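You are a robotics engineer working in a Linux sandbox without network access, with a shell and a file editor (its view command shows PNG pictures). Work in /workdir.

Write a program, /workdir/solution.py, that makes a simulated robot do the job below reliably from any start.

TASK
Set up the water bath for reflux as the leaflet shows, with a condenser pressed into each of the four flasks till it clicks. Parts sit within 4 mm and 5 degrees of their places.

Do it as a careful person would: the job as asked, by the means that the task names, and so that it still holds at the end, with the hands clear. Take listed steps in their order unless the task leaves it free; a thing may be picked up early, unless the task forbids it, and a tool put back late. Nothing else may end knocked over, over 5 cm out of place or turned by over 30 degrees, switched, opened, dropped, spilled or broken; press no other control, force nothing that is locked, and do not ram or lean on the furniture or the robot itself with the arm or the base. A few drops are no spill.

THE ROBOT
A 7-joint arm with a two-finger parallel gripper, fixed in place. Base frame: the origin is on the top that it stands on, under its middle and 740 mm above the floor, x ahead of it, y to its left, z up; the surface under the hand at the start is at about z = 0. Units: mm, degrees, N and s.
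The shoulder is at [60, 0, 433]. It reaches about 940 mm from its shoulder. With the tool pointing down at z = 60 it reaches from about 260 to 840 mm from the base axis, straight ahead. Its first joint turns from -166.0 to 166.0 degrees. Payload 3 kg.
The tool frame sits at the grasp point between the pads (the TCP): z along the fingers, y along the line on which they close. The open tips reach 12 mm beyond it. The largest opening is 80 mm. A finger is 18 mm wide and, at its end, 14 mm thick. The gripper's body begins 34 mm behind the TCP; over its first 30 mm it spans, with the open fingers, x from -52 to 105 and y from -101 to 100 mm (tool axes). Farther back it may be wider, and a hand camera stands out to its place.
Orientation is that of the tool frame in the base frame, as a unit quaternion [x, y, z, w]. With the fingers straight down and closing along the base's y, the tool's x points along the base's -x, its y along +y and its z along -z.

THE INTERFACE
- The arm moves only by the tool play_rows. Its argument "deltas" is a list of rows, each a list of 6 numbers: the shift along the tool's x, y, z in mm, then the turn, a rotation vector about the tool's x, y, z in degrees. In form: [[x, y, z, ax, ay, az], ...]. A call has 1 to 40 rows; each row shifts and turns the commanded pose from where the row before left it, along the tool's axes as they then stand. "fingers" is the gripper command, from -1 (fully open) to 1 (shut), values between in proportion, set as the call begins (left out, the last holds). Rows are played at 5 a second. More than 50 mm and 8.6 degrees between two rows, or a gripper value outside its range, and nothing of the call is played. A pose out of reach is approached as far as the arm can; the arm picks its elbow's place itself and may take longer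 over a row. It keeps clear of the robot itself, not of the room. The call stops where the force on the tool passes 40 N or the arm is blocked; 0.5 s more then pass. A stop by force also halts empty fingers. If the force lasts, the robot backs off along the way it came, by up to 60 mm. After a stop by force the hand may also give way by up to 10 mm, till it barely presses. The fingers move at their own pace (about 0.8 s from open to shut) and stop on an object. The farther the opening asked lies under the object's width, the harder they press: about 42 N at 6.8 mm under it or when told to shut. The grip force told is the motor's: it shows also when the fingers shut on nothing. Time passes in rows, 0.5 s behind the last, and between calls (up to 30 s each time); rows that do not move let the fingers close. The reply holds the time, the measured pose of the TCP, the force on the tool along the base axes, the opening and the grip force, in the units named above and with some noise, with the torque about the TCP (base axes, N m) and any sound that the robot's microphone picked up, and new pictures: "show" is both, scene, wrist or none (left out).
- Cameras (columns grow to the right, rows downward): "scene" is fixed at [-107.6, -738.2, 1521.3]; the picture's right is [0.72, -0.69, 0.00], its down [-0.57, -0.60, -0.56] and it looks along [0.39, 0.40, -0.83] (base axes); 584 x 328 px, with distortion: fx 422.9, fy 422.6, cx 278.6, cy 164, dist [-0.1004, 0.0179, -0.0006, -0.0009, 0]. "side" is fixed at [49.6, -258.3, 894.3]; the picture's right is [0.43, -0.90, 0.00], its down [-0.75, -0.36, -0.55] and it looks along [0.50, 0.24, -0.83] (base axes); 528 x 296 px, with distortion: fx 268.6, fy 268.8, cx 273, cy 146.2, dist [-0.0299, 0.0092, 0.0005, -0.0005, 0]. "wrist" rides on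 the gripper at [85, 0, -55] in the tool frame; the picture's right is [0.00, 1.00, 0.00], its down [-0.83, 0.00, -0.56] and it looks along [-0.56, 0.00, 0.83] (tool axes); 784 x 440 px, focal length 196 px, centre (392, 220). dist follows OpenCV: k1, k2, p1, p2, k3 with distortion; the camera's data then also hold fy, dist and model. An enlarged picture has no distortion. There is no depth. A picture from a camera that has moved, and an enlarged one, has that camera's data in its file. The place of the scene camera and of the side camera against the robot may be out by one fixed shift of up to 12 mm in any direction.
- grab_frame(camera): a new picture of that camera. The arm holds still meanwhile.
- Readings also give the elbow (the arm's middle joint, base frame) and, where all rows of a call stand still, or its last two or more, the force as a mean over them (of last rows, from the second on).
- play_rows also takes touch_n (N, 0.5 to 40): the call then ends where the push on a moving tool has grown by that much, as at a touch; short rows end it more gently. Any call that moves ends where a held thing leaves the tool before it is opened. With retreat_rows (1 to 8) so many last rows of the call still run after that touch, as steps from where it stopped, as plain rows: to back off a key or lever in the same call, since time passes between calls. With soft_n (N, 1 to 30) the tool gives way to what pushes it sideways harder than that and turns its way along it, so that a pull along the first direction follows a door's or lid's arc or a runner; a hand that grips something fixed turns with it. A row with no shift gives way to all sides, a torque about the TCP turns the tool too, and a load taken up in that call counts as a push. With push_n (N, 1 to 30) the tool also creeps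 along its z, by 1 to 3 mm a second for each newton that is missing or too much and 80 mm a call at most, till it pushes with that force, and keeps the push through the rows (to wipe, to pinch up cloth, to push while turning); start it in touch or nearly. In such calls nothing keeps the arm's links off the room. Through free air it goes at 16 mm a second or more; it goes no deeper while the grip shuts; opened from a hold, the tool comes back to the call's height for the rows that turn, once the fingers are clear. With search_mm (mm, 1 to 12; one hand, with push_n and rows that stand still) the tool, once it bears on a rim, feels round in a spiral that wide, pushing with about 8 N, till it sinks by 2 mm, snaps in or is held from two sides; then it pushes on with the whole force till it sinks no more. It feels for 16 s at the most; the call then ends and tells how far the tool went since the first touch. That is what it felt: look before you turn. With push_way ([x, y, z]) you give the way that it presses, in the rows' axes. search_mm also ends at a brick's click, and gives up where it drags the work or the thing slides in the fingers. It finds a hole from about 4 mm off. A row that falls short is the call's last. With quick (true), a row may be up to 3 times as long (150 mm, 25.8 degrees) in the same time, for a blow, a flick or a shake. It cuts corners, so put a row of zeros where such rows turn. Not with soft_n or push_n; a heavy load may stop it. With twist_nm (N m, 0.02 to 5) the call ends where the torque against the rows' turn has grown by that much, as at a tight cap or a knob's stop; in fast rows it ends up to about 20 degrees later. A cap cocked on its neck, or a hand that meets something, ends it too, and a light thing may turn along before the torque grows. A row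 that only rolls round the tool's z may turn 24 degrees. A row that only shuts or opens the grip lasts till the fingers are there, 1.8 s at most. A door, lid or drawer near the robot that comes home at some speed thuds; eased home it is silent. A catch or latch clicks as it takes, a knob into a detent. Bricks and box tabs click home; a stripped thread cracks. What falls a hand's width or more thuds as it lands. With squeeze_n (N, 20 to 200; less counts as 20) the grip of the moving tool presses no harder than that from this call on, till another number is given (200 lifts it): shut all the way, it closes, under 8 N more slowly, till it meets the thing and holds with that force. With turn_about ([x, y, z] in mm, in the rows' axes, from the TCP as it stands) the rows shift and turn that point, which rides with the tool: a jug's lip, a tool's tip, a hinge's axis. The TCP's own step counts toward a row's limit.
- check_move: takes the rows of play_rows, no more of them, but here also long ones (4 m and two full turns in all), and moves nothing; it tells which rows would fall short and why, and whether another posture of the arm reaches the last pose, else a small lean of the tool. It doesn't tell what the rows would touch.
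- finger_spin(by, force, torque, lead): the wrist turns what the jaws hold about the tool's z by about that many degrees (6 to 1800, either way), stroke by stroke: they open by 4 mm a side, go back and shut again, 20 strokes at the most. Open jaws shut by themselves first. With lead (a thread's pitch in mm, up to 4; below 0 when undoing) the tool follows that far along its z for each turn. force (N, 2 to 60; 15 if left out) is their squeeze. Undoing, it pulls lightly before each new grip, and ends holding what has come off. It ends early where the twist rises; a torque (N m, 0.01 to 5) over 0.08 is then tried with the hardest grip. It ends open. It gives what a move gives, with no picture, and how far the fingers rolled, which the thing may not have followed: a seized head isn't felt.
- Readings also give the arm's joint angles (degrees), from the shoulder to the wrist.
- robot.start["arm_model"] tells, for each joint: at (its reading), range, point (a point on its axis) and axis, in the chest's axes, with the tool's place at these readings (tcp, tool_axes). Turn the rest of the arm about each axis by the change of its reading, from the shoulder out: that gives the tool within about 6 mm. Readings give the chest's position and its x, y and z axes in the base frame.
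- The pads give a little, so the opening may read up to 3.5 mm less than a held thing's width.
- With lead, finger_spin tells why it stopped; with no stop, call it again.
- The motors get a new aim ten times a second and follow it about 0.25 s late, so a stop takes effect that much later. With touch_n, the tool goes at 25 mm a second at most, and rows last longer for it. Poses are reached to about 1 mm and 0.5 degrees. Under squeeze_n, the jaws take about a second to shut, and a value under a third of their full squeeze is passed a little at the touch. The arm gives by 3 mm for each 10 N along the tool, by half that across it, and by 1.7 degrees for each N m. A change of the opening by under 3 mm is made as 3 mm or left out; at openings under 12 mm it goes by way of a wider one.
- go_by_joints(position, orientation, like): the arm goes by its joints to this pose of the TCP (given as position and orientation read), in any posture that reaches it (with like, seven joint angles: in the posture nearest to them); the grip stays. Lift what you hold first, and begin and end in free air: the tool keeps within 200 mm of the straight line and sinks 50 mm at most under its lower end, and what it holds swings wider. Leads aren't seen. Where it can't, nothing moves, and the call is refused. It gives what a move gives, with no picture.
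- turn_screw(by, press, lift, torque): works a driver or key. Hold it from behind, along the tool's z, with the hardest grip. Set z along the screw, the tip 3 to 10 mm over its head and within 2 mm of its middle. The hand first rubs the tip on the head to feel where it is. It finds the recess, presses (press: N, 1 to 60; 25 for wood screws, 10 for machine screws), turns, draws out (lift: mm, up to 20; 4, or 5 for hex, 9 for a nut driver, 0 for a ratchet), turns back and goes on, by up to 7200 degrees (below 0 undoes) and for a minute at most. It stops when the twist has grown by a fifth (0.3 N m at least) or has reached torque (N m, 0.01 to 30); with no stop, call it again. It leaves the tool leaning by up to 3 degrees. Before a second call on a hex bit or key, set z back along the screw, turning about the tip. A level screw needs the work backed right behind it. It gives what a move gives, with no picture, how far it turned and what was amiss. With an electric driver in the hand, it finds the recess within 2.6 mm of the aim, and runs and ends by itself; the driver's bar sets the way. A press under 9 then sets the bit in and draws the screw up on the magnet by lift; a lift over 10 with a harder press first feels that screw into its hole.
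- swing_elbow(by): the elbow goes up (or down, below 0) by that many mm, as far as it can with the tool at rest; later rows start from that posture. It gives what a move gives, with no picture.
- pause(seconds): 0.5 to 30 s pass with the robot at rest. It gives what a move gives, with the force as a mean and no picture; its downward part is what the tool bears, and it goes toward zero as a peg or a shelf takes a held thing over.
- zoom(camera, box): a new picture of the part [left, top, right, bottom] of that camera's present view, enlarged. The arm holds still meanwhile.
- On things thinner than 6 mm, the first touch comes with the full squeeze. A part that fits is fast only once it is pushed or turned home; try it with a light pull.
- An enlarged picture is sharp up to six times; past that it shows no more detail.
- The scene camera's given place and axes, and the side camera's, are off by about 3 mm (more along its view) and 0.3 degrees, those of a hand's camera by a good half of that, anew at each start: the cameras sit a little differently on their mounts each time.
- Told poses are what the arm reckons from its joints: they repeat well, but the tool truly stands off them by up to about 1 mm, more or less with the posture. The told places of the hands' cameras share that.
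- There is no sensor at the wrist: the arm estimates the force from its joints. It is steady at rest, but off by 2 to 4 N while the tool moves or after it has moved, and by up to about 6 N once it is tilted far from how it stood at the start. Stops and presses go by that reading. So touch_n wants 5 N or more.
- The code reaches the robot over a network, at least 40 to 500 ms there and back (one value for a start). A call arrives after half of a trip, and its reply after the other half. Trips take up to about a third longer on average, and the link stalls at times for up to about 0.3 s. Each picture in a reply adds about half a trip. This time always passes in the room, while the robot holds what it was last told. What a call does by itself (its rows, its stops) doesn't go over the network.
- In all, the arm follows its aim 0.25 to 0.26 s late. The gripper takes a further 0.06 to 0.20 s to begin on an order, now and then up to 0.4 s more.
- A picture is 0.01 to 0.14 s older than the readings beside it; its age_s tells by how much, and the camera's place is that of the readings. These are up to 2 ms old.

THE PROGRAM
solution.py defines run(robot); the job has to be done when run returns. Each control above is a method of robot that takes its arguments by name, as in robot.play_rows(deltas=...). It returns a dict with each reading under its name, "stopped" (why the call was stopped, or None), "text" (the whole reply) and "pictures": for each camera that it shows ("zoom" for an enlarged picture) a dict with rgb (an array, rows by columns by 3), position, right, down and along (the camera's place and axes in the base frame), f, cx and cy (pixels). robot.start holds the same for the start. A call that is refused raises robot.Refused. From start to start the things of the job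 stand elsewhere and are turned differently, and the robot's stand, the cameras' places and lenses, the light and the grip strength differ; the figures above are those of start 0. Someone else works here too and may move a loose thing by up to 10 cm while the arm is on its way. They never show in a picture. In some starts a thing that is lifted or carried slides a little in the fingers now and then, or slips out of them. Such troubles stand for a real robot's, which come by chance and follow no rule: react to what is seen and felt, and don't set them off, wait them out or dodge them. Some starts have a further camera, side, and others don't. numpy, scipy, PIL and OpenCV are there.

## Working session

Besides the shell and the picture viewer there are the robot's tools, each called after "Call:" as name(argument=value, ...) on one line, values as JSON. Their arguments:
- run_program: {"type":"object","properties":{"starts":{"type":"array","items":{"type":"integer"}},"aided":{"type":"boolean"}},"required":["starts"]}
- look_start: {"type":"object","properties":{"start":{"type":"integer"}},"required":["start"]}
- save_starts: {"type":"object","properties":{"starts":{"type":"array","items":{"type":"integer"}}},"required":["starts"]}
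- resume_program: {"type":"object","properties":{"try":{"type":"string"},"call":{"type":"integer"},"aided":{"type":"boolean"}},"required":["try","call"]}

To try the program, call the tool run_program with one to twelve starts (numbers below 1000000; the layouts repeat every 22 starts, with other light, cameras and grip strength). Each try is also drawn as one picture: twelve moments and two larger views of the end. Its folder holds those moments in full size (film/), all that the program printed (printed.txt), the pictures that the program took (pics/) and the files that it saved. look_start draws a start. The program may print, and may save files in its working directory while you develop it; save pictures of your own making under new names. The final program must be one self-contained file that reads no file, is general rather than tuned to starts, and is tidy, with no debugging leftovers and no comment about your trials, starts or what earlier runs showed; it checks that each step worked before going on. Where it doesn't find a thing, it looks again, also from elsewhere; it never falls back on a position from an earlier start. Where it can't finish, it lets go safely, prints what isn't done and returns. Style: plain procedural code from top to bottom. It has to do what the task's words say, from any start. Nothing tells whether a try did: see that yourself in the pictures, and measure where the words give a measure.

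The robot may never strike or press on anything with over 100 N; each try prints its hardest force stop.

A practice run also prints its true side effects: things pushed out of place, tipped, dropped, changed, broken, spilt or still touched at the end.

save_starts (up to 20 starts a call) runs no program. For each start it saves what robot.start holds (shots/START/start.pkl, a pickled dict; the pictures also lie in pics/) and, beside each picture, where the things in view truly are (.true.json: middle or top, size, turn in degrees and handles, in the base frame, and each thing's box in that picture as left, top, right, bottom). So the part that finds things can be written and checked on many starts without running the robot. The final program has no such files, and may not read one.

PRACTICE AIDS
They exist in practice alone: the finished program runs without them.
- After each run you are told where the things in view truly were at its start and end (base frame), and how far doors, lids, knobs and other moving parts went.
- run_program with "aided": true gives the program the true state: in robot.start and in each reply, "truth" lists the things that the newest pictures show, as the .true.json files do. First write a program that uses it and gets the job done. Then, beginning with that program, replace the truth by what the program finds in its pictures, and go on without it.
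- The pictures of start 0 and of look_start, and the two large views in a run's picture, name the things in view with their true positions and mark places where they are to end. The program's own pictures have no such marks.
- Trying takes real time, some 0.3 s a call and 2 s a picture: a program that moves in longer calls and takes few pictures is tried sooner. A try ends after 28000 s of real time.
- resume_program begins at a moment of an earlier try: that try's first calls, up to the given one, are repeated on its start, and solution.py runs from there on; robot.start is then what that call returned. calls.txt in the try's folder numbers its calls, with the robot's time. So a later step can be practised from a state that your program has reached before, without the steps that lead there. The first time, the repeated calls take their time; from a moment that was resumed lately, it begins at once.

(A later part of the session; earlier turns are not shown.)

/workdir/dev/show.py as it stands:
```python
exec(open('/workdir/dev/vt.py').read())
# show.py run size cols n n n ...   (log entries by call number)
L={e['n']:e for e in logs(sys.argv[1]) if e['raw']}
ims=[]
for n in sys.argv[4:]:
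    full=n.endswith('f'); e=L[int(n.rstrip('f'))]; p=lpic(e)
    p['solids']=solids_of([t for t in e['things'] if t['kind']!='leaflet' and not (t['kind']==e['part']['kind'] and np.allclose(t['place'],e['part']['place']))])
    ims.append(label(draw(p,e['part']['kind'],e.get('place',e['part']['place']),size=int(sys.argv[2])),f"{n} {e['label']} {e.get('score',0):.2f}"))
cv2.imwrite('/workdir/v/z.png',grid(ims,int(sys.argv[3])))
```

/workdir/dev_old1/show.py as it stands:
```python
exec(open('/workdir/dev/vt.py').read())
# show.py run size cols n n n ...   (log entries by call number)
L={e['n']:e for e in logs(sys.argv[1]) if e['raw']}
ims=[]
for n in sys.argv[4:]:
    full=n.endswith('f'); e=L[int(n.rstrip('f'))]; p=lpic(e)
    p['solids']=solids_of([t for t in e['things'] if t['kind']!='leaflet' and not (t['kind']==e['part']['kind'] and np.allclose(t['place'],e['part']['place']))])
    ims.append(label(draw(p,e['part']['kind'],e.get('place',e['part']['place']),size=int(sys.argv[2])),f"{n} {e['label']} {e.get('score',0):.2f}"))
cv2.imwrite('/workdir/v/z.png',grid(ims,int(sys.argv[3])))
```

```bash
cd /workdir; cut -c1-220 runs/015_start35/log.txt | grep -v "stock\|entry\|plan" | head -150
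```

```text
 22   41s bath [169.7, -540.7, 0.0] 89.93 agree=0.92 blue=0.08 mount=[-1.27, 0.75, 2.74] bloom=0.78
 35   69s hover rack true[51, -821, 36] tilt0 err[-0.4, -1.4, -0.0] yawerr -0.1 lean 0.0 moved[-0.6, -0.1, 0.0] score=0.75 shown=0.86
 38   76s grip rack true[51, -821, 36] tilt0 err[-0.4, -1.5, 0.2] yawerr 0.4 lean 0.2 gap 16.0 F[0.0, -1.0, 1.0] lag[-0.1, -0.0, 0.2]
   stop: 40 play_rows stopped in row 3: the held thing left the tool; the commanded pose is now the measured one
 41   78s TROUBLE rack true[51, -820, 36] tilt0 err[-0.4, -2.4, -0.0] yawerr -0.1 gap 0.0 F[-1.0, 0.0, 1.0] lag[0.0, 0.0, 0.0] text=stopped in row 3: the held thing left the tool; the commanded pose is now the measured o
 43   82s TROUBLE text=stopped in row 3: the held thing left the tool; the commanded pose is now the measured one
 51  100s hover rack true[51, -820, 36] tilt0 err[-0.3, -1.0, -0.0] yawerr 0.0 lean 0.0 moved[-0.5, 0.3, 0.0] score=0.76 shown=0.87
 54  106s grip rack true[51, -820, 36] tilt0 err[-0.5, -1.0, 0.0] yawerr 0.0 lean 0.0 gap 16.0 F[0.0, -1.0, 1.0] lag[0.2, -0.3, -0.5]
 57  112s hand rack true[170, -539, 166] tilt0 err[-0.7, -1.5, -0.5] yawerr -0.1 lean 0.1 moved[-0.2, -0.4, 0.2] score=0.68 shown=0.78
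 61  125s hand rack true[170, -539, 134] tilt0 err[-0.4, -1.1, -0.1] yawerr -0.1 lean 0.2 moved[0.0, 0.2, 0.2] score=0.75 shown=0.78
 64  134s down rack true[170, -540, 62] tilt0 err[-0.6, -1.1, 0.3] yawerr 0.1 lean 0.2 togoal[-0.3, -0.4, 0.3] gap 16.0 F[1.0, 0.0, -3.0] lag[0.0, 0.0, 0.0] text=TOUCH sway=1.5
 67  137s after rack true[170, -540, 62] tilt0 err[-0.0, -1.1, 0.3] yawerr -0.2 lean 0.1 moved[0.5, 0.0, 0.3] togoal[0.2, -0.4, 0.3] score=0.81 shown=0.87
 75  150s hover flask true[236, -378, 55] tilt0 err[-0.5, -1.4, 0.0] lean 0.0 moved[-0.4, -0.8, 0.0] score=0.73 shown=0.93
 78  156s grip flask true[236, -378, 55] tilt0 err[-0.3, -1.2, -0.5] lean 0.0 gap 28.1 F[1.0, -1.0, 2.0] lag[-0.2, 0.2, 0.2]
 81  162s hand flask true[215, -584, 180] tilt0 err[-1.0, -1.3, -0.6] lean 0.1 moved[-0.0, -0.3, 0.9] score=0.73 shown=0.72
 82  162s sight rack true[170, -540, 62] tilt0 err[0.1, -0.5, 0.0] yawerr -0.2 lean 0.0 moved[0.2, 0.6, 0.0] score=0.77 shown=0.84
 87  171s down flask true[215, -585, 85] tilt0 err[-1.4, -0.6, -0.2] lean 0.1 togoal[-0.1, -0.9, -0.2] gap 28.1 F[-1.0, 1.0, 0.0] lag[0.0, 0.0, 0.0] text=TOUCH sway=0.0
 90  174s after flask true[215, -584, 85] tilt0 err[-1.0, -1.6, 0.0] lean 0.0 moved[0.3, -0.0, 0.0] togoal[0.3, -0.9, 0.0] score=0.72 shown=1.0
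 98  189s hover flask true[355, -126, 55] tilt0 err[-0.6, -0.9, 0.0] lean 0.0 moved[-1.3, -0.9, 0.0] score=0.88 shown=1.0
101  195s grip flask true[355, -126, 55] tilt0 err[-0.8, -0.9, 0.0] lean 0.0 gap 28.1 F[-0.0, -0.0, 1.0] lag[0.1, -0.0, -0.2]
104  202s hand flask true[127, -585, 180] tilt0 err[-1.1, 0.1, 0.2] lean 0.5 moved[-0.4, -0.4, 0.3] score=0.69 shown=0.72
105  202s sight rack true[170, -540, 62] tilt0 err[0.3, -1.1, -0.0] yawerr -0.2 lean 0.0 moved[0.3, 0.1, -0.0] score=0.77 shown=0.65
110  211s down flask true[127, -586, 85] tilt0 err[-1.4, 0.4, 0.4] lean 0.2 togoal[-0.4, -0.8, 0.4] gap 28.1 F[-1.0, -1.0, 1.0] lag[0.0, 0.0, 0.0] text=TOUCH sway=0.0
113  215s after flask true[127, -585, 85] tilt0 err[-0.7, -0.8, 0.0] lean 0.0 moved[0.9, -0.3, 0.0] togoal[0.6, -1.2, 0.0] score=0.66 shown=1.0
121  232s hover flask true[215, -262, 55] tilt0 err[-0.6, -0.0, 0.0] lean 0.0 moved[-0.9, 0.1, 0.0] score=0.7 shown=1.0
124  238s grip flask true[215, -262, 55] tilt0 err[-0.8, -0.2, -0.0] lean 0.0 gap 28.9 F[-1.0, 0.0, 1.0] lag[-0.5, -0.4, 0.6]
127  243s hand flask true[214, -497, 180] tilt0 err[-1.4, -0.5, 0.0] lean 0.2 moved[-1.0, -0.2, 0.0] score=0.57 shown=0.72
128  243s sight rack true[170, -540, 62] tilt0 err[0.1, -1.3, -0.0] yawerr -0.3 lean 0.0 moved[0.2, -0.2, -0.0] score=0.84 shown=0.65
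133  252s down flask true[216, -497, 85] tilt0 err[-2.0, -0.4, 0.1] lean 0.2 togoal[-0.1, -0.4, 0.1] gap 28.9 F[-1.0, 0.0, 1.0] lag[0.0, 0.0, 0.0] text=TOUCH sway=0.0
136  256s after flask true[216, -497, 85] tilt0 err[-1.4, -0.3, 0.0] lean 0.0 moved[0.6, 0.2, 0.0] togoal[0.8, -0.6, 0.0] score=0.62 shown=1.0
144  281s hover flask true[220, -119, 55] tilt0 err[-1.0, -0.3, 0.0] lean 0.0 moved[-0.9, -0.3, 0.0] score=0.78 shown=1.0
147  288s grip flask true[220, -119, 55] tilt0 err[-0.8, -0.2, 0.0] lean 0.0 gap 28.1 F[0.0, 0.0, 1.0] lag[-0.2, 0.6, -0.8]
150  294s hand flask true[126, -497, 180] tilt0 err[-0.1, 0.4, 1.2] lean 0.2 moved[0.5, 0.3, 0.6] score=0.64 shown=0.62
151  294s sight rack true[170, -540, 62] tilt0 err[0.4, -0.7, -0.0] yawerr -0.1 lean 0.0 moved[0.4, 0.5, -0.0] score=0.86 shown=0.44
156  302s down flask true[126, -498, 85] tilt0 err[0.6, 0.5, 1.0] lean 0.2 togoal[0.3, -0.8, 1.0] gap 28.1 F[0.0, 0.0, 1.0] lag[0.0, 0.0, 0.0] text=TOUCH sway=0.0
159  306s after flask true[126, -498, 85] tilt0 err[0.4, 0.1, 0.0] lean 0.0 moved[0.0, -0.4, 0.0] togoal[0.6, -1.2, 0.0] score=0.69 shown=1.0
167  321s hover cover true[322, -770, 18] tilt0 err[-51.1, -28.1, -0.0] yawerr 1.1 lean 0.0 moved[-3.2, -1.3, -0.0] score=0.04 shown=0.92
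167  321s TROUBLE text=it is not where it was
175  338s hover cover true[322, -770, 18] tilt0 err[-0.7, -1.4, -0.0] yawerr 0.4 lean 0.0 moved[-0.1, -0.2, -0.0] score=0.97 shown=0.86
178  344s grip cover true[322, -770, 18] tilt0 err[-1.8, -1.4, -0.0] yawerr 0.4 lean 0.0 gap 19.9 F[1.0, 0.0, 0.0] lag[-0.6, -0.0, 0.3]
181  350s hand cover true[169, -539, 180] tilt0 err[-0.3, -1.6, -0.3] yawerr 0.1 lean 0.4 moved[-0.2, -0.3, 0.4] score=0.94 shown=0.74
185  362s hand cover true[170, -539, 117] tilt0 err[0.0, -0.9, 0.2] yawerr -0.0 lean 0.2 moved[0.1, 0.4, -0.1] score=0.88 shown=0.68
187  365s down cover true[170, -539, 117] tilt0 err[-0.1, -0.9, 0.1] yawerr -0.1 lean 0.2 togoal[0.1, 0.8, 0.1] gap 19.9 F[1.0, -1.0, -2.0] lag[0.0, 0.0, 0.0] text=TOUCH sway=1.5
190  369s after cover true[171, -539, 117] tilt0 err[-0.9, -1.0, -0.3] yawerr -0.0 lean 0.2 moved[0.2, -0.1, -0.3] togoal[0.4, 0.7, -0.3] score=0.83 shown=0.86
198  381s hover ring true[355, -368, 12] tilt0 err[-0.6, -1.2, -0.5] lean 0.0 moved[-0.4, -0.8, 0.0] score=0.91 shown=1.0
201  388s grip ring true[355, -368, 12] tilt0 err[-0.7, -1.2, -0.4] lean 0.1 gap 42.1 F[-1.0, -0.0, 1.0] lag[-0.2, -0.1, -0.3]
204  393s hand ring true[214, -584, 235] tilt0 err[-0.8, -2.5, 2.1] lean 3.7 moved[-0.4, -1.4, 2.0] score=0.52 shown=0.72
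205  393s sight cover true[171, -539, 117] tilt0 err[-0.8, -0.3, 0.0] yawerr -0.1 lean 0.0 moved[0.1, 0.6, 0.0] score=0.84 shown=0.74
206  393s sight flask true[215, -584, 85] tilt0 err[-0.5, -1.2, 0.0] lean 0.0 moved[0.5, 0.4, 0.0] score=0.77 shown=0.75
212  404s down ring true[215, -582, 117] tilt3 err[-0.9, -2.1, 2.0] lean 0.2 togoal[-0.0, -0.7, 4.0] gap 42.1 F[-2.0, 1.0, 1.0] lag[0.0, 0.0, 0.0] text=TOUCH sway=0.0
214  409s hand ring true[215, -581, 236] tilt4 err[-0.9, -2.2, 2.2] lean 0.7 moved[0.2, -0.2, 0.2] score=0.49 shown=0.72
215  409s sight cover true[171, -539, 117] tilt0 err[-0.6, -0.5, 0.0] yawerr -0.1 lean 0.0 moved[0.3, 0.4, 0.0] score=0.77 shown=0.74
216  409s sight flask true[215, -583, 85] tilt0 err[-0.1, -1.3, 0.0] lean 0.0 moved[0.9, 1.3, 0.0] score=0.85 shown=0.67
223  435s down ring true[215, -582, 115] tilt0 err[-0.9, -2.7, 2.3] lean 0.7 togoal[-0.1, -1.1, 2.3] gap 42.1 F[-1.0, 0.0, 2.0] lag[0.0, 0.0, 0.0] text=TOUCH sway=1.2
226  438s after ring true[214, -582, 115] tilt0 err[-0.5, -1.1, 0.0] lean 0.0 moved[-0.8, 1.5, 0.0] togoal[-0.2, 1.6, 0.0] score=0.83 shown=0.79
234  456s hover ring true[345, -492, 12] tilt0 err[-0.3, -1.0, -0.5] lean 0.0 moved[-0.1, -0.4, 0.0] score=0.99 shown=1.0
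237  463s grip ring true[345, -492, 12] tilt0 err[-0.4, -0.8, -0.5] lean 0.1 gap 42.1 F[0.0, 0.0, 2.0] lag[-0.3, 0.1, -0.5]
240  468s hand ring true[126, -585, 234] tilt0 err[0.3, -0.3, 0.4] lean 0.1 moved[0.6, -0.5, 0.0] score=0.76 shown=0.74
241  468s sight cover true[170, -539, 117] tilt0 err[-0.4, -0.5, 0.0] yawerr -0.1 lean 0.0 moved[-0.5, 0.5, 0.0] score=0.73 shown=0.84
242  468s sight flask true[127, -585, 85] tilt0 err[-0.2, -1.0, 0.0] lean 0.0 moved[0.4, -0.2, 0.0] score=0.8 shown=0.75
249  480s down ring true[125, -582, 115] tilt0 err[0.6, -0.8, -0.4] lean 0.1 togoal[0.1, 0.6, -0.4] gap 42.1 F[0.0, 0.0, 1.0] lag[0.0, 0.0, 0.0] text=TOUCH sway=0.0
252  484s after ring true[125, -582, 115] tilt0 err[0.5, -1.0, 0.0] lean 0.0 moved[-0.1, -0.2, 0.0] togoal[-0.1, 1.6, 0.0] score=0.72 shown=0.77
260  503s hover ring true[341, -242, 12] tilt0 err[0.4, -1.4, -0.5] lean 0.0 moved[-0.6, -0.7, 0.0] score=0.93 shown=1.0
263  510s grip ring true[341, -242, 12] tilt0 err[0.5, -1.2, -0.5] lean 0.0 gap 43.3 F[-0.0, 1.0, 1.0] lag[-0.1, 0.2, -0.1]
266  514s hand ring true[214, -496, 235] tilt0 err[-0.3, -3.5, 2.3] lean 3.4 moved[0.1, -2.6, 2.2] score=0.5 shown=0.73
267  514s sight cover true[170, -539, 117] tilt0 err[-0.3, -0.3, 0.0] yawerr -0.2 lean 0.0 moved[-0.4, 0.6, 0.0] score=0.57 shown=0.73
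268  514s sight flask true[216, -497, 85] tilt0 err[-0.8, -0.8, 0.0] lean 0.0 moved[0.6, -0.5, 0.0] score=0.88 shown=0.74
274  526s down ring true[214, -494, 116] tilt0 err[-0.0, -3.2, 2.4] lean 0.3 togoal[0.1, -1.8, 3.4] gap 42.5 F[1.0, -4.0, -0.0] lag[0.0, 0.0, 0.0] text=TOUCH sway=0.0
276  530s hand ring true[214, -492, 235] tilt3 err[-0.9, -3.1, 2.3] lean 0.6 moved[-0.3, -0.4, 0.1] score=0.54 shown=0.72
277  530s sight cover true[170, -539, 117] tilt0 err[-0.3, -0.3, 0.0] yawerr -0.2 lean 0.0 moved[-0.4, 0.7, 0.0] score=0.54 shown=0.73
278  530s sight flask true[213, -495, 85] tilt0 err[0.1, -0.6, 0.0] lean 0.0 moved[-1.5, 1.7, 0.0] score=0.87 shown=0.7
285  556s down ring true[215, -494, 115] tilt0 err[-0.6, -3.7, 2.1] lean 0.6 togoal[0.5, -2.4, 2.1] gap 42.5 F[1.0, -3.0, 2.0] lag[0.0, 0.0, 0.0] text=TOUCH sway=1.2
288  559s after ring true[214, -494, 115] tilt0 err[-0.4, -1.7, 0.0] lean 0.0 moved[-0.7, 2.1, 0.0] togoal[-0.2, 1.0, 0.0] score=0.98 shown=0.78
296  578s hover ring true[341, -611, 12] tilt0 err[-0.8, -0.6, -0.5] lean 0.0 moved[-0.7, -0.4, 0.0] score=0.98 shown=1.0
299  584s grip ring true[341, -611, 12] tilt0 err[-0.8, -0.5, -0.5] lean 0.0 gap 43.3 F[0.0, -1.0, 1.0] lag[-0.2, 0.1, -0.4]
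302  589s hand ring true[127, -497, 235] tilt0 err[-0.4, 0.3, -0.5] lean 0.4 moved[0.4, -0.1, -0.4] score=0.72 shown=0.72
303  589s sight cover true[171, -539, 117] tilt0 err[-0.8, -0.3, 0.0] yawerr -0.1 lean 0.0 moved[0.0, 0.7, 0.0] score=0.56 shown=0.45
304  589s sight flask true[126, -498, 85] tilt0 err[0.2, -0.4, 0.0] lean 0.0 moved[-0.3, -0.5, 0.0] score=0.88 shown=0.73
311  602s down ring true[127, -494, 115] tilt0 err[-0.6, -0.5, -1.2] lean 0.4 togoal[0.3, 0.8, -1.2] gap 43.3 F[1.0, 1.0, 1.0] lag[0.0, 0.0, 0.0] text=TOUCH sway=0.0
314  606s after ring true[127, -494, 115] tilt0 err[-0.2, -0.8, 0.0] lean 0.0 moved[0.3, -0.4, 0.0] togoal[1.0, 1.8, 0.0] score=0.74 shown=0.77
322  640s hover thermometer true[104, -184, 101] tilt0 err[-0.7, -0.4, -0.5] lean 0.0 moved[-1.1, -0.5, 0.0] score=0.84 shown=1.0
325  647s grip thermometer true[104, -184, 101] tilt0 err[-0.6, -0.1, -0.5] lean 0.0 gap 5.9 F[-1.0, -0.0, 1.0] lag[-0.2, 0.5, -0.4]
328  654s hand thermometer true[94, -541, 223] tilt0 err[-0.8, 3.1, 0.0] lean 3.2 moved[-0.7, 3.3, 0.1] score=0.79 shown=0.21
329  654s sight cover true[171, -539, 117] tilt0 err[1.0, 2.9, 0.0] yawerr -0.0 lean 0.0 moved[1.9, 3.8, 0.0] score=0.39 shown=0.36
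333  660s down thermometer true[96, -544, 200] tilt3 err[-1.3, 4.0, -0.3] lean 0.2 togoal[0.4, 0.2, 52.2] gap 5.9 F[-1.0, 2.0, -1.0] lag[0.0, 0.0, 0.0] text=TOUCH sway=0.0
335  662s hand thermometer true[95, -543, 223] tilt3 err[-1.4, 6.1, -6.4] lean 3.5 moved[-1.0, 3.0, -6.6] score=0.74 shown=0.32
336  662s sight cover true[171, -539, 117] tilt0 err[1.0, 2.7, 0.0] yawerr -0.0 lean 0.0 moved[1.9, 3.6, 0.0] score=0.34 shown=0.41
341  676s down thermometer true[97, -547, 202] tilt7 err[-1.2, 6.3, -6.8] lean 0.4 togoal[1.1, -0.6, 47.7] gap 5.9 F[-0.0, 1.0, 0.0] lag[0.0, 0.0, 0.0] text=TOUCH sway=1.2
343  678s hand thermometer true[97, -546, 223] tilt7 err[-3.8, 24.4, -5.4] lean 12.9 moved[-1.4, 18.1, 1.4] score=0.55 shown=0.16
344  678s sight cover true[171, -539, 117] tilt0 err[1.1, -3.8, 0.0] yawerr -0.1 lean 0.0 moved[2.0, -2.9, 0.0] score=0.29 shown=0.37
349  692s down thermometer true[98, -563, 198] tilt20 err[-3.5, 22.4, -11.3] lean 0.3 togoal[0.1, -1.1, 39.2] gap 5.9 F[-0.0, -0.0, 1.0] lag[0.0, 0.0, 0.0] text=TOUCH sway=1.9
351  694s hand thermometer true[98, -564, 226] tilt20 err[-0.4, -3.8, -10.6] lean 20.1 moved[2.5, -27.2, -0.5] score=0.76 shown=0.18
352  694s sight cover true[171, -539, 117] tilt0 err[0.9, 0.7, 0.0] yawerr -0.0 lean 0.0 moved[1.8, 1.6, 0.0] score=0.28 shown=0.53
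358  713s down thermometer true[95, -539, 151] tilt1 err[-0.4, -0.0, -12.2] lean 0.4 togoal[-0.1, 0.8, -8.7] gap 5.9 F[-1.0, -0.0, -1.0] lag[-0.1, 0.5, -0.9] text=None sway=2.6
361  716s after thermometer true[95, -538, 148] tilt0 err[-0.6, -0.1, -0.5] lean 0.0 moved[0.4, 1.0, 0.0] togoal[0.7, 2.5, 0.0] score=0.74 shown=1.0
369  730s hover condenser true[25, -373, 124] tilt0 err[-0.6, -1.3, -0.0] lean 0.0 moved[-0.5, -0.7, 0.0] score=0.65 shown=1.0
372  736s grip condenser true[25, -373, 124] tilt0 err[-0.3, -1.5, 0.1] lean 0.1 gap 20.3 F[0.0, -1.0, 2.0] lag[0.2, -0.5, -0.1]
375  742s hand condenser true[214, -583, 276] tilt0 err[-0.5, -1.6, -0.4] lean 0.2 moved[-0.6, -0.4, -1.0] score=0.79 shown=0.94
376  742s sight cover true[171, -539, 117] tilt0 err[-0.6, 0.2, 0.0] yawerr -0.1 lean 0.0 moved[0.3, 1.1, 0.0] score=0.5 shown=0.43
377  742s sight flask true[214, -583, 85] tilt0 err[0.2, -3.6, 0.0] lean 0.0 moved[0.2, -1.0, 0.0] score=0.65 shown=0.49
383  752s down condenser true[215, -586, 203] tilt0 err[-0.6, -1.6, -0.3] lean 0.2 togoal[0.1, -0.6, 0.7] gap 20.3 F[-1.0, 1.0, 1.0] lag[0.0, 0.0, 0.0] text=TOUCH sway=0.0
384  754s press condenser lean 0.0 togoal[0.1, -3.3, 0.5] gap 20.3 F[1.0, -0.0, 3.0] lag[-0.4, 0.8, 1.0] clicks=0.0 drift=[0.0, 0.0, 0.0, 0.0, 0.0]
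385  755s press condenser lean 0.2 togoal[0.1, -3.8, 0.6] gap 20.3 F[-0.0, 0.0, 5.0] lag[-0.5, 0.2, 2.3] clicks=0.0 drift=[-0.0, 1.0, -0.0, 0.0, -0.0]
386  756s press condenser lean 0.2 togoal[0.0, -3.9, 0.5] gap 20.3 F[-1.0, -0.0, 8.0] lag[-0.5, 0.1, 3.4] clicks=0.0 drift=[-0.0, -0.0, -0.0, 0.0, 0.0]
387  758s press condenser lean 0.2 togoal[0.3, -4.0, 0.5] gap 20.3 F[-1.0, -1.0, 10.0] lag[-0.2, 0.3, 4.6] clicks=0.0 drift=[0.0, -0.0, -0.0, -0.0, -0.0]
388  759s press condenser lean 0.3 togoal[0.4, -3.8, 0.4] gap 20.3 F[-1.0, -1.0, 14.0] lag[-0.3, -0.4, 5.7] clicks=0.0 drift=[0.0, 0.0, -0.0, -0.0, -0.0]
    389 heard: snap
389  760s press condenser lean 0.3 togoal[0.6, -3.8, -0.5] gap 20.3 F[-2.0, 2.0, 13.0] lag[-0.2, -0.8, 6.0] clicks=1.0 drift=[-0.0, -0.0, -0.0, 0.0, 0.0]
392  764s set condenser true[215, -582, 202] tilt0 err[-1.0, -2.2, -0.6] lean 0.3 togoal[-0.0, 0.1, -0.6] gap 20.3 F[1.0, 1.0, 2.0] lag[0.0, 0.0, 0.0]
395  767s after condenser true[214, -583, 202] tilt0 err[-0.3, -1.0, 0.0] lean 0.0 moved[-0.3, -0.2, 0.0] togoal[0.0, 0.7, 0.0] score=0.75 shown=1.0
403  782s hover condenser true[44, -327, 124] tilt0 err[0.8, 0.6, -0.0] lean 0.0 moved[0.5, 1.0, 0.0] score=0.85 shown=0.76
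406  788s grip condenser true[44, -327, 124] tilt0 err[0.6, 0.4, 0.1] lean 0.2 gap 19.9 F[-1.0, 0.0, 1.0] lag[-0.4, -0.0, -0.4]
409  795s hand condenser true[126, -585, 276] tilt0 err[-0.5, -0.1, -1.4] lean 0.4 moved[0.1, -0.3, -2.6] score=0.9 shown=0.9
410  795s sight cover true[171, -539, 117] tilt0 err[-0.3, -0.3, 0.0] yawerr -0.1 lean 0.0 moved[0.6, 0.6, 0.0] score=0.14 shown=0.73
411  795s sight flask true[126, -584, 85] tilt0 err[0.0, -0.8, 0.0] lean 0.0 moved[-0.3, 1.0, 0.0] score=0.82 shown=0.42
417  806s down condenser true[125, -585, 203] tilt0 err[0.5, 0.3, -0.4] lean 0.4 togoal[0.1, 0.1, 0.6] gap 19.5 F[-2.0, -0.0, 2.0] lag[0.0, 0.0, 0.0] text=TOUCH sway=0.0
418  808s press condenser lean 0.4 togoal[-0.1, -0.1, 0.5] gap 19.5 F[-0.0, -1.0, 4.0] lag[-0.3, 0.3, 1.1] clicks=0.0 drift=[0.0, 0.0, 0.0, 0.0, 0.0]
419  809s press condenser lean 0.4 togoal[0.2, -0.3, 0.4] gap 19.5 F[-0.0, 0.0, 4.0] lag[-0.2, 0.3, 2.2] clicks=0.0 drift=[-0.0, 0.0, -0.0, 0.0, 0.0]
420  810s press condenser lean 0.4 togoal[0.2, -0.6, 0.4] gap 19.5 F[0.0, 0.0, 6.0] lag[-0.2, 0.1, 3.4] clicks=0.0 drift=[0.0, 0.0, -0.0, 0.0, 0.0]
421  811s press condenser lean 0.4 togoal[0.2, -0.6, 0.3] gap 19.5 F[0.0, 2.0, 11.0] lag[-0.2, -0.0, 4.5] clicks=0.0 drift=[0.0, -0.0, -0.0, 0.0, 0.0]
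422  812s press condenser lean 0.3 togoal[0.2, -0.6, 0.2] gap 19.5 F[-1.0, 1.0, 13.0] lag[0.1, -0.1, 5.6] clicks=0.0 drift=[0.0, -0.0, -0.0, 0.0, 0.0]
    423 heard: snap
423  814s press condenser lean 0.3 togoal[-0.2, -0.8, -0.8] gap 19.5 F[1.0, 1.0, 12.0] lag[-0.1, -0.4, 5.8] clicks=1.0 drift=[0.0, -0.0, -0.0, 0.0, 0.0]
426  817s set condenser true[125, -584, 202] tilt0 err[0.1, -0.2, -0.6] lean 0.4 togoal[-0.2, 0.1, -0.6] gap 19.5 F[-0.0, 1.0, 2.0] lag[0.0, 0.0, 0.0]
429  821s after condenser true[125, -583, 202] tilt0 err[0.4, -0.1, 0.0] lean 0.0 moved[-0.4, 1.2, 0.0] togoal[-0.3, 1.5, 0.0] score=0.86 shown=1.0
437  838s hover condenser true[64, -281, 124] tilt0 err[-0.3, 0.6, -0.0] lean 0.0 moved[-0.2, 0.9, 0.0] score=0.7 shown=0.77
440  844s grip condenser true[64, -281, 124] tilt0 err[-0.5, 0.7, 0.0] lean 0.0 gap 19.9 F[0.0, -2.0, -0.0] lag[-0.1, 0.1, -0.2]
443  850s hand condenser true[215, -497, 277] tilt0 err[-1.2, 0.1, -1.5] lean 0.0 moved[-0.1, -0.7, -1.5] score=0.74 shown=0.93
444  850s sight cover true[171, -539, 117] tilt0 err[-0.6, -0.1, 0.0] yawerr -0.1 lean 0.0 moved[0.3, 0.9, 0.0] score=0.53 shown=0.44
445  850s sight flask true[214, -495, 85] tilt0 err[-0.3, -0.6, 0.0] lean 0.0 moved[-0.9, 1.7, 0.0] score=0.79 shown=0.45
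451  861s down condenser true[214, -496, 203] tilt0 err[-0.6, -0.1, -1.4] lean 0.0 togoal[-0.2, -0.5, -0.4] gap 19.9 F[1.0, -0.0, 2.0] lag[0.0, 0.0, 0.0] text=TOUCH sway=0.0
452  863s press condenser lean 0.1 togoal[-0.6, -0.2, -0.4] gap 19.9 F[-0.0, 0.0, 5.0] lag[-0.1, 0.2, 1.2] clicks=0.0 drift=[0.0, 0.0, 0.0, 0.0, 0.0]
453  864s press condenser lean 0.0 togoal[-0.7, -0.3, -0.5] gap 19.9 F[0.0, 0.0, 6.0] lag[-0.1, 0.1, 2.3] clicks=0.0 drift=[-0.0, 0.0, 0.0, 0.0, 0.0]
454  865s press condenser lean 0.1 togoal[-0.6, -0.4, -0.6] gap 19.9 F[0.0, 0.0, 9.0] lag[-0.2, 0.1, 3.4] clicks=0.0 drift=[0.0, -0.0, -0.0, 0.0, 0.0]
455  866s press condenser lean 0.2 togoal[-0.4, -0.4, -0.9] gap 19.9 F[-1.0, 1.0, 12.0] lag[0.1, -0.6, 4.3] clicks=0.0 drift=[-0.0, 0.0, -0.0, 0.0, 0.0]
    456 heard: snap
456  868s press condenser lean 0.1 togoal[-0.6, -0.9, -1.6] gap 19.9 F[0.0, 1.0, 13.0] lag[0.2, -0.7, 4.8] clicks=1.0 drift=[0.0, -1.0, -0.0, 0.0, -0.0]
459  871s set condenser true[214, -495, 202] tilt0 err[0.1, -0.3, -1.7] lean 0.0 togoal[0.0, 0.6, -1.7] gap 19.9 F[0.0, -0.0, 1.0] lag[0.0, 0.0, 0.0]
462  875s after condenser true[214, -495, 202] tilt0 err[-0.4, 0.7, 0.0] lean 0.0 moved[-0.6, 1.6, 0.0] togoal[-0.2, 2.5, 0.0] score=0.7 shown=1.0
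470  896s hover condenser true[83, -235, 124] tilt0 err[-0.4, 0.9, -0.0] lean 0.0 moved[-1.1, 0.6, 0.0] score=0.71 shown=1.0
473  902s grip condenser true[83, -235, 124] tilt0 err[0.0, 1.1, 0.0] lean 0.1 gap 20.3 F[-1.0, 0.0, 2.0] lag[0.5, -0.1, -0.0]
476  908s hand condenser true[126, -497, 277] tilt0 err[-0.1, 0.5, -0.7] lean 0.2 moved[-0.2, 0.4, -0.3] score=0.7 shown=0.88
477  908s sight cover true[171, -539, 117] tilt0 err[-0.6, 0.4, 0.0] yawerr -0.1 lean 0.0 moved[0.3, 1.4, 0.0] score=0.39 shown=0.43
478  908s sight flask true[126, -496, 85] tilt0 err[0.2, -0.5, 0.0] lean 0.0 moved[-0.2, 1.4, 0.0] score=0.76 shown=0.39
484  918s down condenser true[127, -498, 203] tilt0 err[-0.9, 1.5, -0.1] lean 0.2 togoal[-0.3, -0.3, 0.9] gap 20.3 F[1.0, 0.0, 1.0] lag[0.0, 0.0, 0.0] text=TOUCH sway=0.0
485  920s press condenser lean 0.3 togoal[-0.3, -0.3, 0.6] gap 20.3 F[0.0, -1.0, 5.0] lag[0.2, -0.7, 0.9] clicks=0.0 drift=[0.0, 0.0, 0.0, 0.0, 0.0]
486  921s press condenser lean 0.3 togoal[-0.6, -0.1, 0.5] gap 20.3 F[0.0, -1.0, 8.0] lag[0.1, -1.1, 2.0] clicks=0.0 drift=[0.0, -1.0, -0.0, -0.0, -0.0]
487  922s press condenser lean 0.7 togoal[-1.4, -1.2, 0.4] gap 20.3 F[1.0, 2.0, 9.0] lag[0.2, -1.3, 3.1] clicks=0.0 drift=[-0.0, -0.0, -0.0, 0.0, -0.0]
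488  923s press condenser lean 0.7 togoal[-1.3, -1.5, 0.4] gap 20.3 F[1.0, 2.0, 11.0] lag[0.2, -1.6, 4.3] clicks=0.0 drift=[0.0, -0.0, -0.0, -0.0, 0.0]
    489 heard: snap
```

```bash
cd /workdir; for s in 22 40 33; do echo == $s; grep "thermometer\|TROUBLE\|stop:\|check" runs/015_start$s/log.txt | grep -v "entry" | cut -c1-215 | head -24; done; echo; grep -h "hand ring" runs/015*/log.txt | cut -c1-150
```

```text
== 22
 59  105s TROUBLE text=it is not where it was
236  372s TROUBLE ring true[451, -82, 12] tilt0 err[1.4, -0.1, -0.5] gap 62.2 F[0.0, -0.0, -0.0] lag[0.0, 0.0, 0.0] text=TOUCH
238  375s TROUBLE text=TOUCH
298  461s hover thermometer true[886, 111, 101] tilt0 err[1.9, -0.4, -0.5] lean 0.0 moved[0.1, 0.2, 0.0] score=0.92 shown=1.0
301  466s grip thermometer true[886, 111, 101] tilt0 err[1.9, -0.6, -0.6] lean 0.0 gap 6.6 F[-0.0, -1.0, 0.0] lag[0.6, -0.2, -0.0]
304  474s hand thermometer true[509, 155, 223] tilt0 err[1.4, 0.1, -0.1] lean 0.5 moved[-0.2, -0.5, 0.4] score=0.92 shown=0.88
311  482s down thermometer true[511, 156, 148] tilt0 err[1.4, 0.2, -0.2] lean 0.5 togoal[0.7, -0.4, 0.3] gap 6.6 F[-1.0, -0.0, 2.0] lag[0.0, 0.0, 0.0] text=TOUCH sway=0.0
314  485s after thermometer true[511, 156, 148] tilt0 err[-1.4, -0.8, 5.1] lean 2.1 moved[-3.4, -0.7, 5.6] togoal[-4.5, -2.2, 5.6] score=0.81 shown=1.0
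314  485s TROUBLE text=it does not sit in its place
319  494s hover thermometer true[511, 156, 148] tilt0 err[4.7, 1.6, 4.8] lean 2.1 moved[6.1, 2.4, -0.2] score=0.81 shown=1.0
322  499s grip thermometer true[511, 156, 148] tilt0 err[4.8, 1.3, 4.8] lean 2.1 gap 6.0 F[1.0, 0.0, 1.0] lag[0.8, 0.3, -0.2]
325  502s hand thermometer true[503, 154, 217] tilt0 err[4.7, 1.7, 3.0] lean 2.5 moved[-0.9, 0.2, -2.3] score=0.92 shown=0.88
332  511s down thermometer true[508, 155, 148] tilt3 err[4.5, 1.2, 3.2] lean 0.4 togoal[0.9, 0.3, 3.7] gap 6.0 F[1.0, 1.0, 0.0] lag[0.0, 0.0, 0.0] text=TOUCH sway=0.0
335  514s after thermometer true[509, 156, 148] tilt1 err[2.3, 0.6, 4.9] lean 4.4 moved[-0.9, -0.1, 5.4] togoal[6.7, 2.8, 5.7] score=0.83 shown=0.97
335  514s TROUBLE text=it does not sit in its place
340  518s hover thermometer true[509, 156, 148] tilt0 err[1.9, 0.7, 4.9] lean 4.4 moved[-0.4, 0.1, -0.0] score=0.82 shown=1.0
343  523s grip thermometer true[509, 156, 148] tilt0 err[2.1, 0.0, 4.9] lean 4.4 gap 6.5 F[-0.0, 0.0, -0.0] lag[0.3, -0.7, -0.3]
346  527s hand thermometer true[514, 158, 217] tilt0 err[0.6, -0.4, 1.1] lean 2.4 moved[-1.4, -0.4, -4.7] score=0.92 shown=0.88
353  535s down thermometer true[511, 157, 148] tilt2 err[0.5, -0.5, 0.4] lean 0.1 togoal[1.3, 0.1, 0.9] gap 6.5 F[1.0, -0.0, -1.0] lag[0.0, 0.0, 0.0] text=TOUCH sway=0.0
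356  538s after thermometer true[509, 156, 148] tilt0 err[3.1, 0.6, 4.5] lean 2.5 moved[0.5, 0.3, 5.0] togoal[4.7, 1.7, 5.1] score=0.82 shown=1.0
356  538s TROUBLE text=it does not sit in its place
361  543s hover thermometer true[509, 156, 148] tilt0 err[3.0, 0.5, 4.5] lean 2.5 moved[-0.1, -0.0, -0.0] score=0.82 shown=1.0
364  548s grip thermometer true[509, 156, 148] tilt0 err[3.0, 0.5, 4.5] lean 2.5 gap 6.5 F[1.0, -0.0, 0.0] lag[0.6, 0.3, 0.1]
367  551s hand thermometer true[511, 156, 218] tilt0 err[1.1, 0.8, 1.3] lean 0.9 moved[-1.2, -0.4, -3.8] score=0.92 shown=0.88
== 40
108  174s TROUBLE text=it is not where it was
289  439s hover thermometer true[539, 716, 101] tilt0 err[1.1, 0.1, -0.5] lean 0.0 moved[0.5, -1.1, 0.0] score=0.93 shown=1.0
292  444s grip thermometer true[539, 716, 101] tilt0 err[0.4, 0.7, -0.6] lean 0.0 gap 6.7 F[-0.0, -2.0, 2.0] lag[-0.2, 0.5, -0.6]
295  452s hand thermometer true[250, 471, 222] tilt0 err[0.5, -0.4, 0.4] lean 0.3 moved[0.1, -1.2, -0.4] score=0.92 shown=0.91
302  461s down thermometer true[252, 471, 148] tilt0 err[-0.1, -0.5, -0.6] lean 0.5 togoal[-1.2, -0.6, -0.1] gap 6.5 F[0.0, -1.0, -1.0] lag[0.0, 0.0, 0.0] text=TOUCH sway=0.0
305  464s after thermometer true[251, 471, 148] tilt0 err[0.0, -2.8, 5.5] lean 2.3 moved[-0.1, -2.0, 6.0] togoal[-1.3, -6.1, 6.1] score=0.84 shown=1.0
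305  464s TROUBLE text=it does not sit in its place
310  472s hover thermometer true[251, 471, 148] tilt0 err[4.0, 3.5, 5.2] lean 2.3 moved[4.0, 6.3, -0.3] score=0.83 shown=1.0
310  472s TROUBLE text=it is not where it was
315  476s hover thermometer true[251, 471, 148] tilt0 err[3.9, 3.5, 5.2] lean 2.3 moved[3.9, 6.3, -0.3] score=0.82 shown=1.0
315  476s TROUBLE text=it is not where it was
320  481s hover thermometer true[251, 471, 148] tilt0 err[4.0, 3.5, 5.2] lean 2.3 moved[4.0, 6.3, -0.3] score=0.83 shown=1.0
320  481s TROUBLE text=it is not where it was
325  485s hover thermometer true[251, 471, 148] tilt0 err[4.0, 3.4, 5.2] lean 2.3 moved[4.0, 6.2, -0.3] score=0.83 shown=1.0
325  485s TROUBLE text=it is not where it was
330  489s hover thermometer true[251, 471, 148] tilt0 err[3.7, 3.7, 5.2] lean 2.3 moved[3.7, 6.5, -0.3] score=0.83 shown=1.0
330  489s TROUBLE text=it is not where it was
== 33
276  506s TROUBLE text=it is out of reach
279  523s TROUBLE text=it is out of reach
282  540s TROUBLE text=it is out of reach
285  558s TROUBLE text=it is out of reach
288  576s TROUBLE text=it is out of reach
291  593s TROUBLE text=it is out of reach

188  308s hand ring true[554, 124, 235] tilt1 err[1.8, 0.0, -0.1] lean 0.4 moved[1.0, -0.0, -0.1] score=0.8 shown=0.79
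214  343s hand ring true[554, 36, 235] tilt1 err[1.9, -0.3, -0.0] lean 0.4 moved[0.7, 0.4, 0.1] score=0.75 shown=0.78
252  400s hand ring true[465, 124, 234] tilt0 err[2.1, 0.2, 0.0] lean 0.4 moved[-0.2, 0.3, -0.1] score=0.76 shown=0.78
278  436s hand ring true[467, 36, 235] tilt0 err[1.5, -0.5, -0.7] lean 0.3 moved[1.0, 0.1, -0.4] score=0.77 shown=0.77
183  336s hand ring true[215, -584, 235] tilt0 err[0.0, -1.0, -1.4] lean 7.5 moved[0.8, -0.4, -0.0] score=0.57 shown=0.73
208  383s hand ring true[126, -585, 235] tilt0 err[1.0, 0.5, -0.5] lean 0.8 moved[1.2, -0.1, -0.2] score=0.84 shown=0.73
234  426s hand ring true[214, -496, 234] tilt0 err[0.8, -2.2, 0.3] lean 0.2 moved[0.3, -1.3, 0.7] score=0.63 shown=0.73
260  480s hand ring true[126, -497, 235] tilt0 err[1.6, -0.0, -0.3] lean 1.1 moved[1.5, -0.1, -0.4] score=0.8 shown=0.73
204  393s hand ring true[214, -584, 235] tilt0 err[-0.8, -2.5, 2.1] lean 3.7 moved[-0.4, -1.4, 2.0] score=0.52 shown=0.72
214  409s hand ring true[215, -581, 236] tilt4 err[-0.9, -2.2, 2.2] lean 0.7 moved[0.2, -0.2, 0.2] score=0.49 shown=0.72
240  468s hand ring true[126, -585, 234] tilt0 err[0.3, -0.3, 0.4] lean 0.1 moved[0.6, -0.5, 0.0] score=0.76 shown=0.74
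266  514s hand ring true[214, -496, 235] tilt0 err[-0.3, -3.5, 2.3] lean 3.4 moved[0.1, -2.6, 2.2] score=0.5 shown=0.73
276  530s hand ring true[214, -492, 235] tilt3 err[-0.9, -3.1, 2.3] lean 0.6 moved[-0.3, -0.4, 0.1] score=0.54 shown=0.72
302  589s hand ring true[127, -497, 235] tilt0 err[-0.4, 0.3, -0.5] lean 0.4 moved[0.4, -0.1, -0.4] score=0.72 shown=0.72
191  308s hand ring true[303, 480, 235] tilt0 err[1.5, 1.0, -0.2] lean 0.2 moved[0.2, 1.0, -1.0] score=0.84 shown=0.77
217  342s hand ring true[366, 418, 235] tilt0 err[1.8, 0.7, -0.4] lean 0.2 moved[0.5, 1.1, -0.7] score=0.8 shown=0.78
243  377s hand ring true[243, 415, 234] tilt0 err[0.1, 1.9, -0.8] lean 0.2 moved[-0.1, 0.2, -0.6] score=0.73 shown=0.77
269  415s hand ring true[305, 356, 234] tilt0 err[1.2, -0.6, -0.4] lean 0.3 moved[1.6, 0.2, -0.8] score=0.82 shown=0.79
```

```bash
cd /workdir; rm -f v/z.png; python3 dev/show.py 015_start35 400 3 204 266 240 328 351 361
```

```text
(no output)
```

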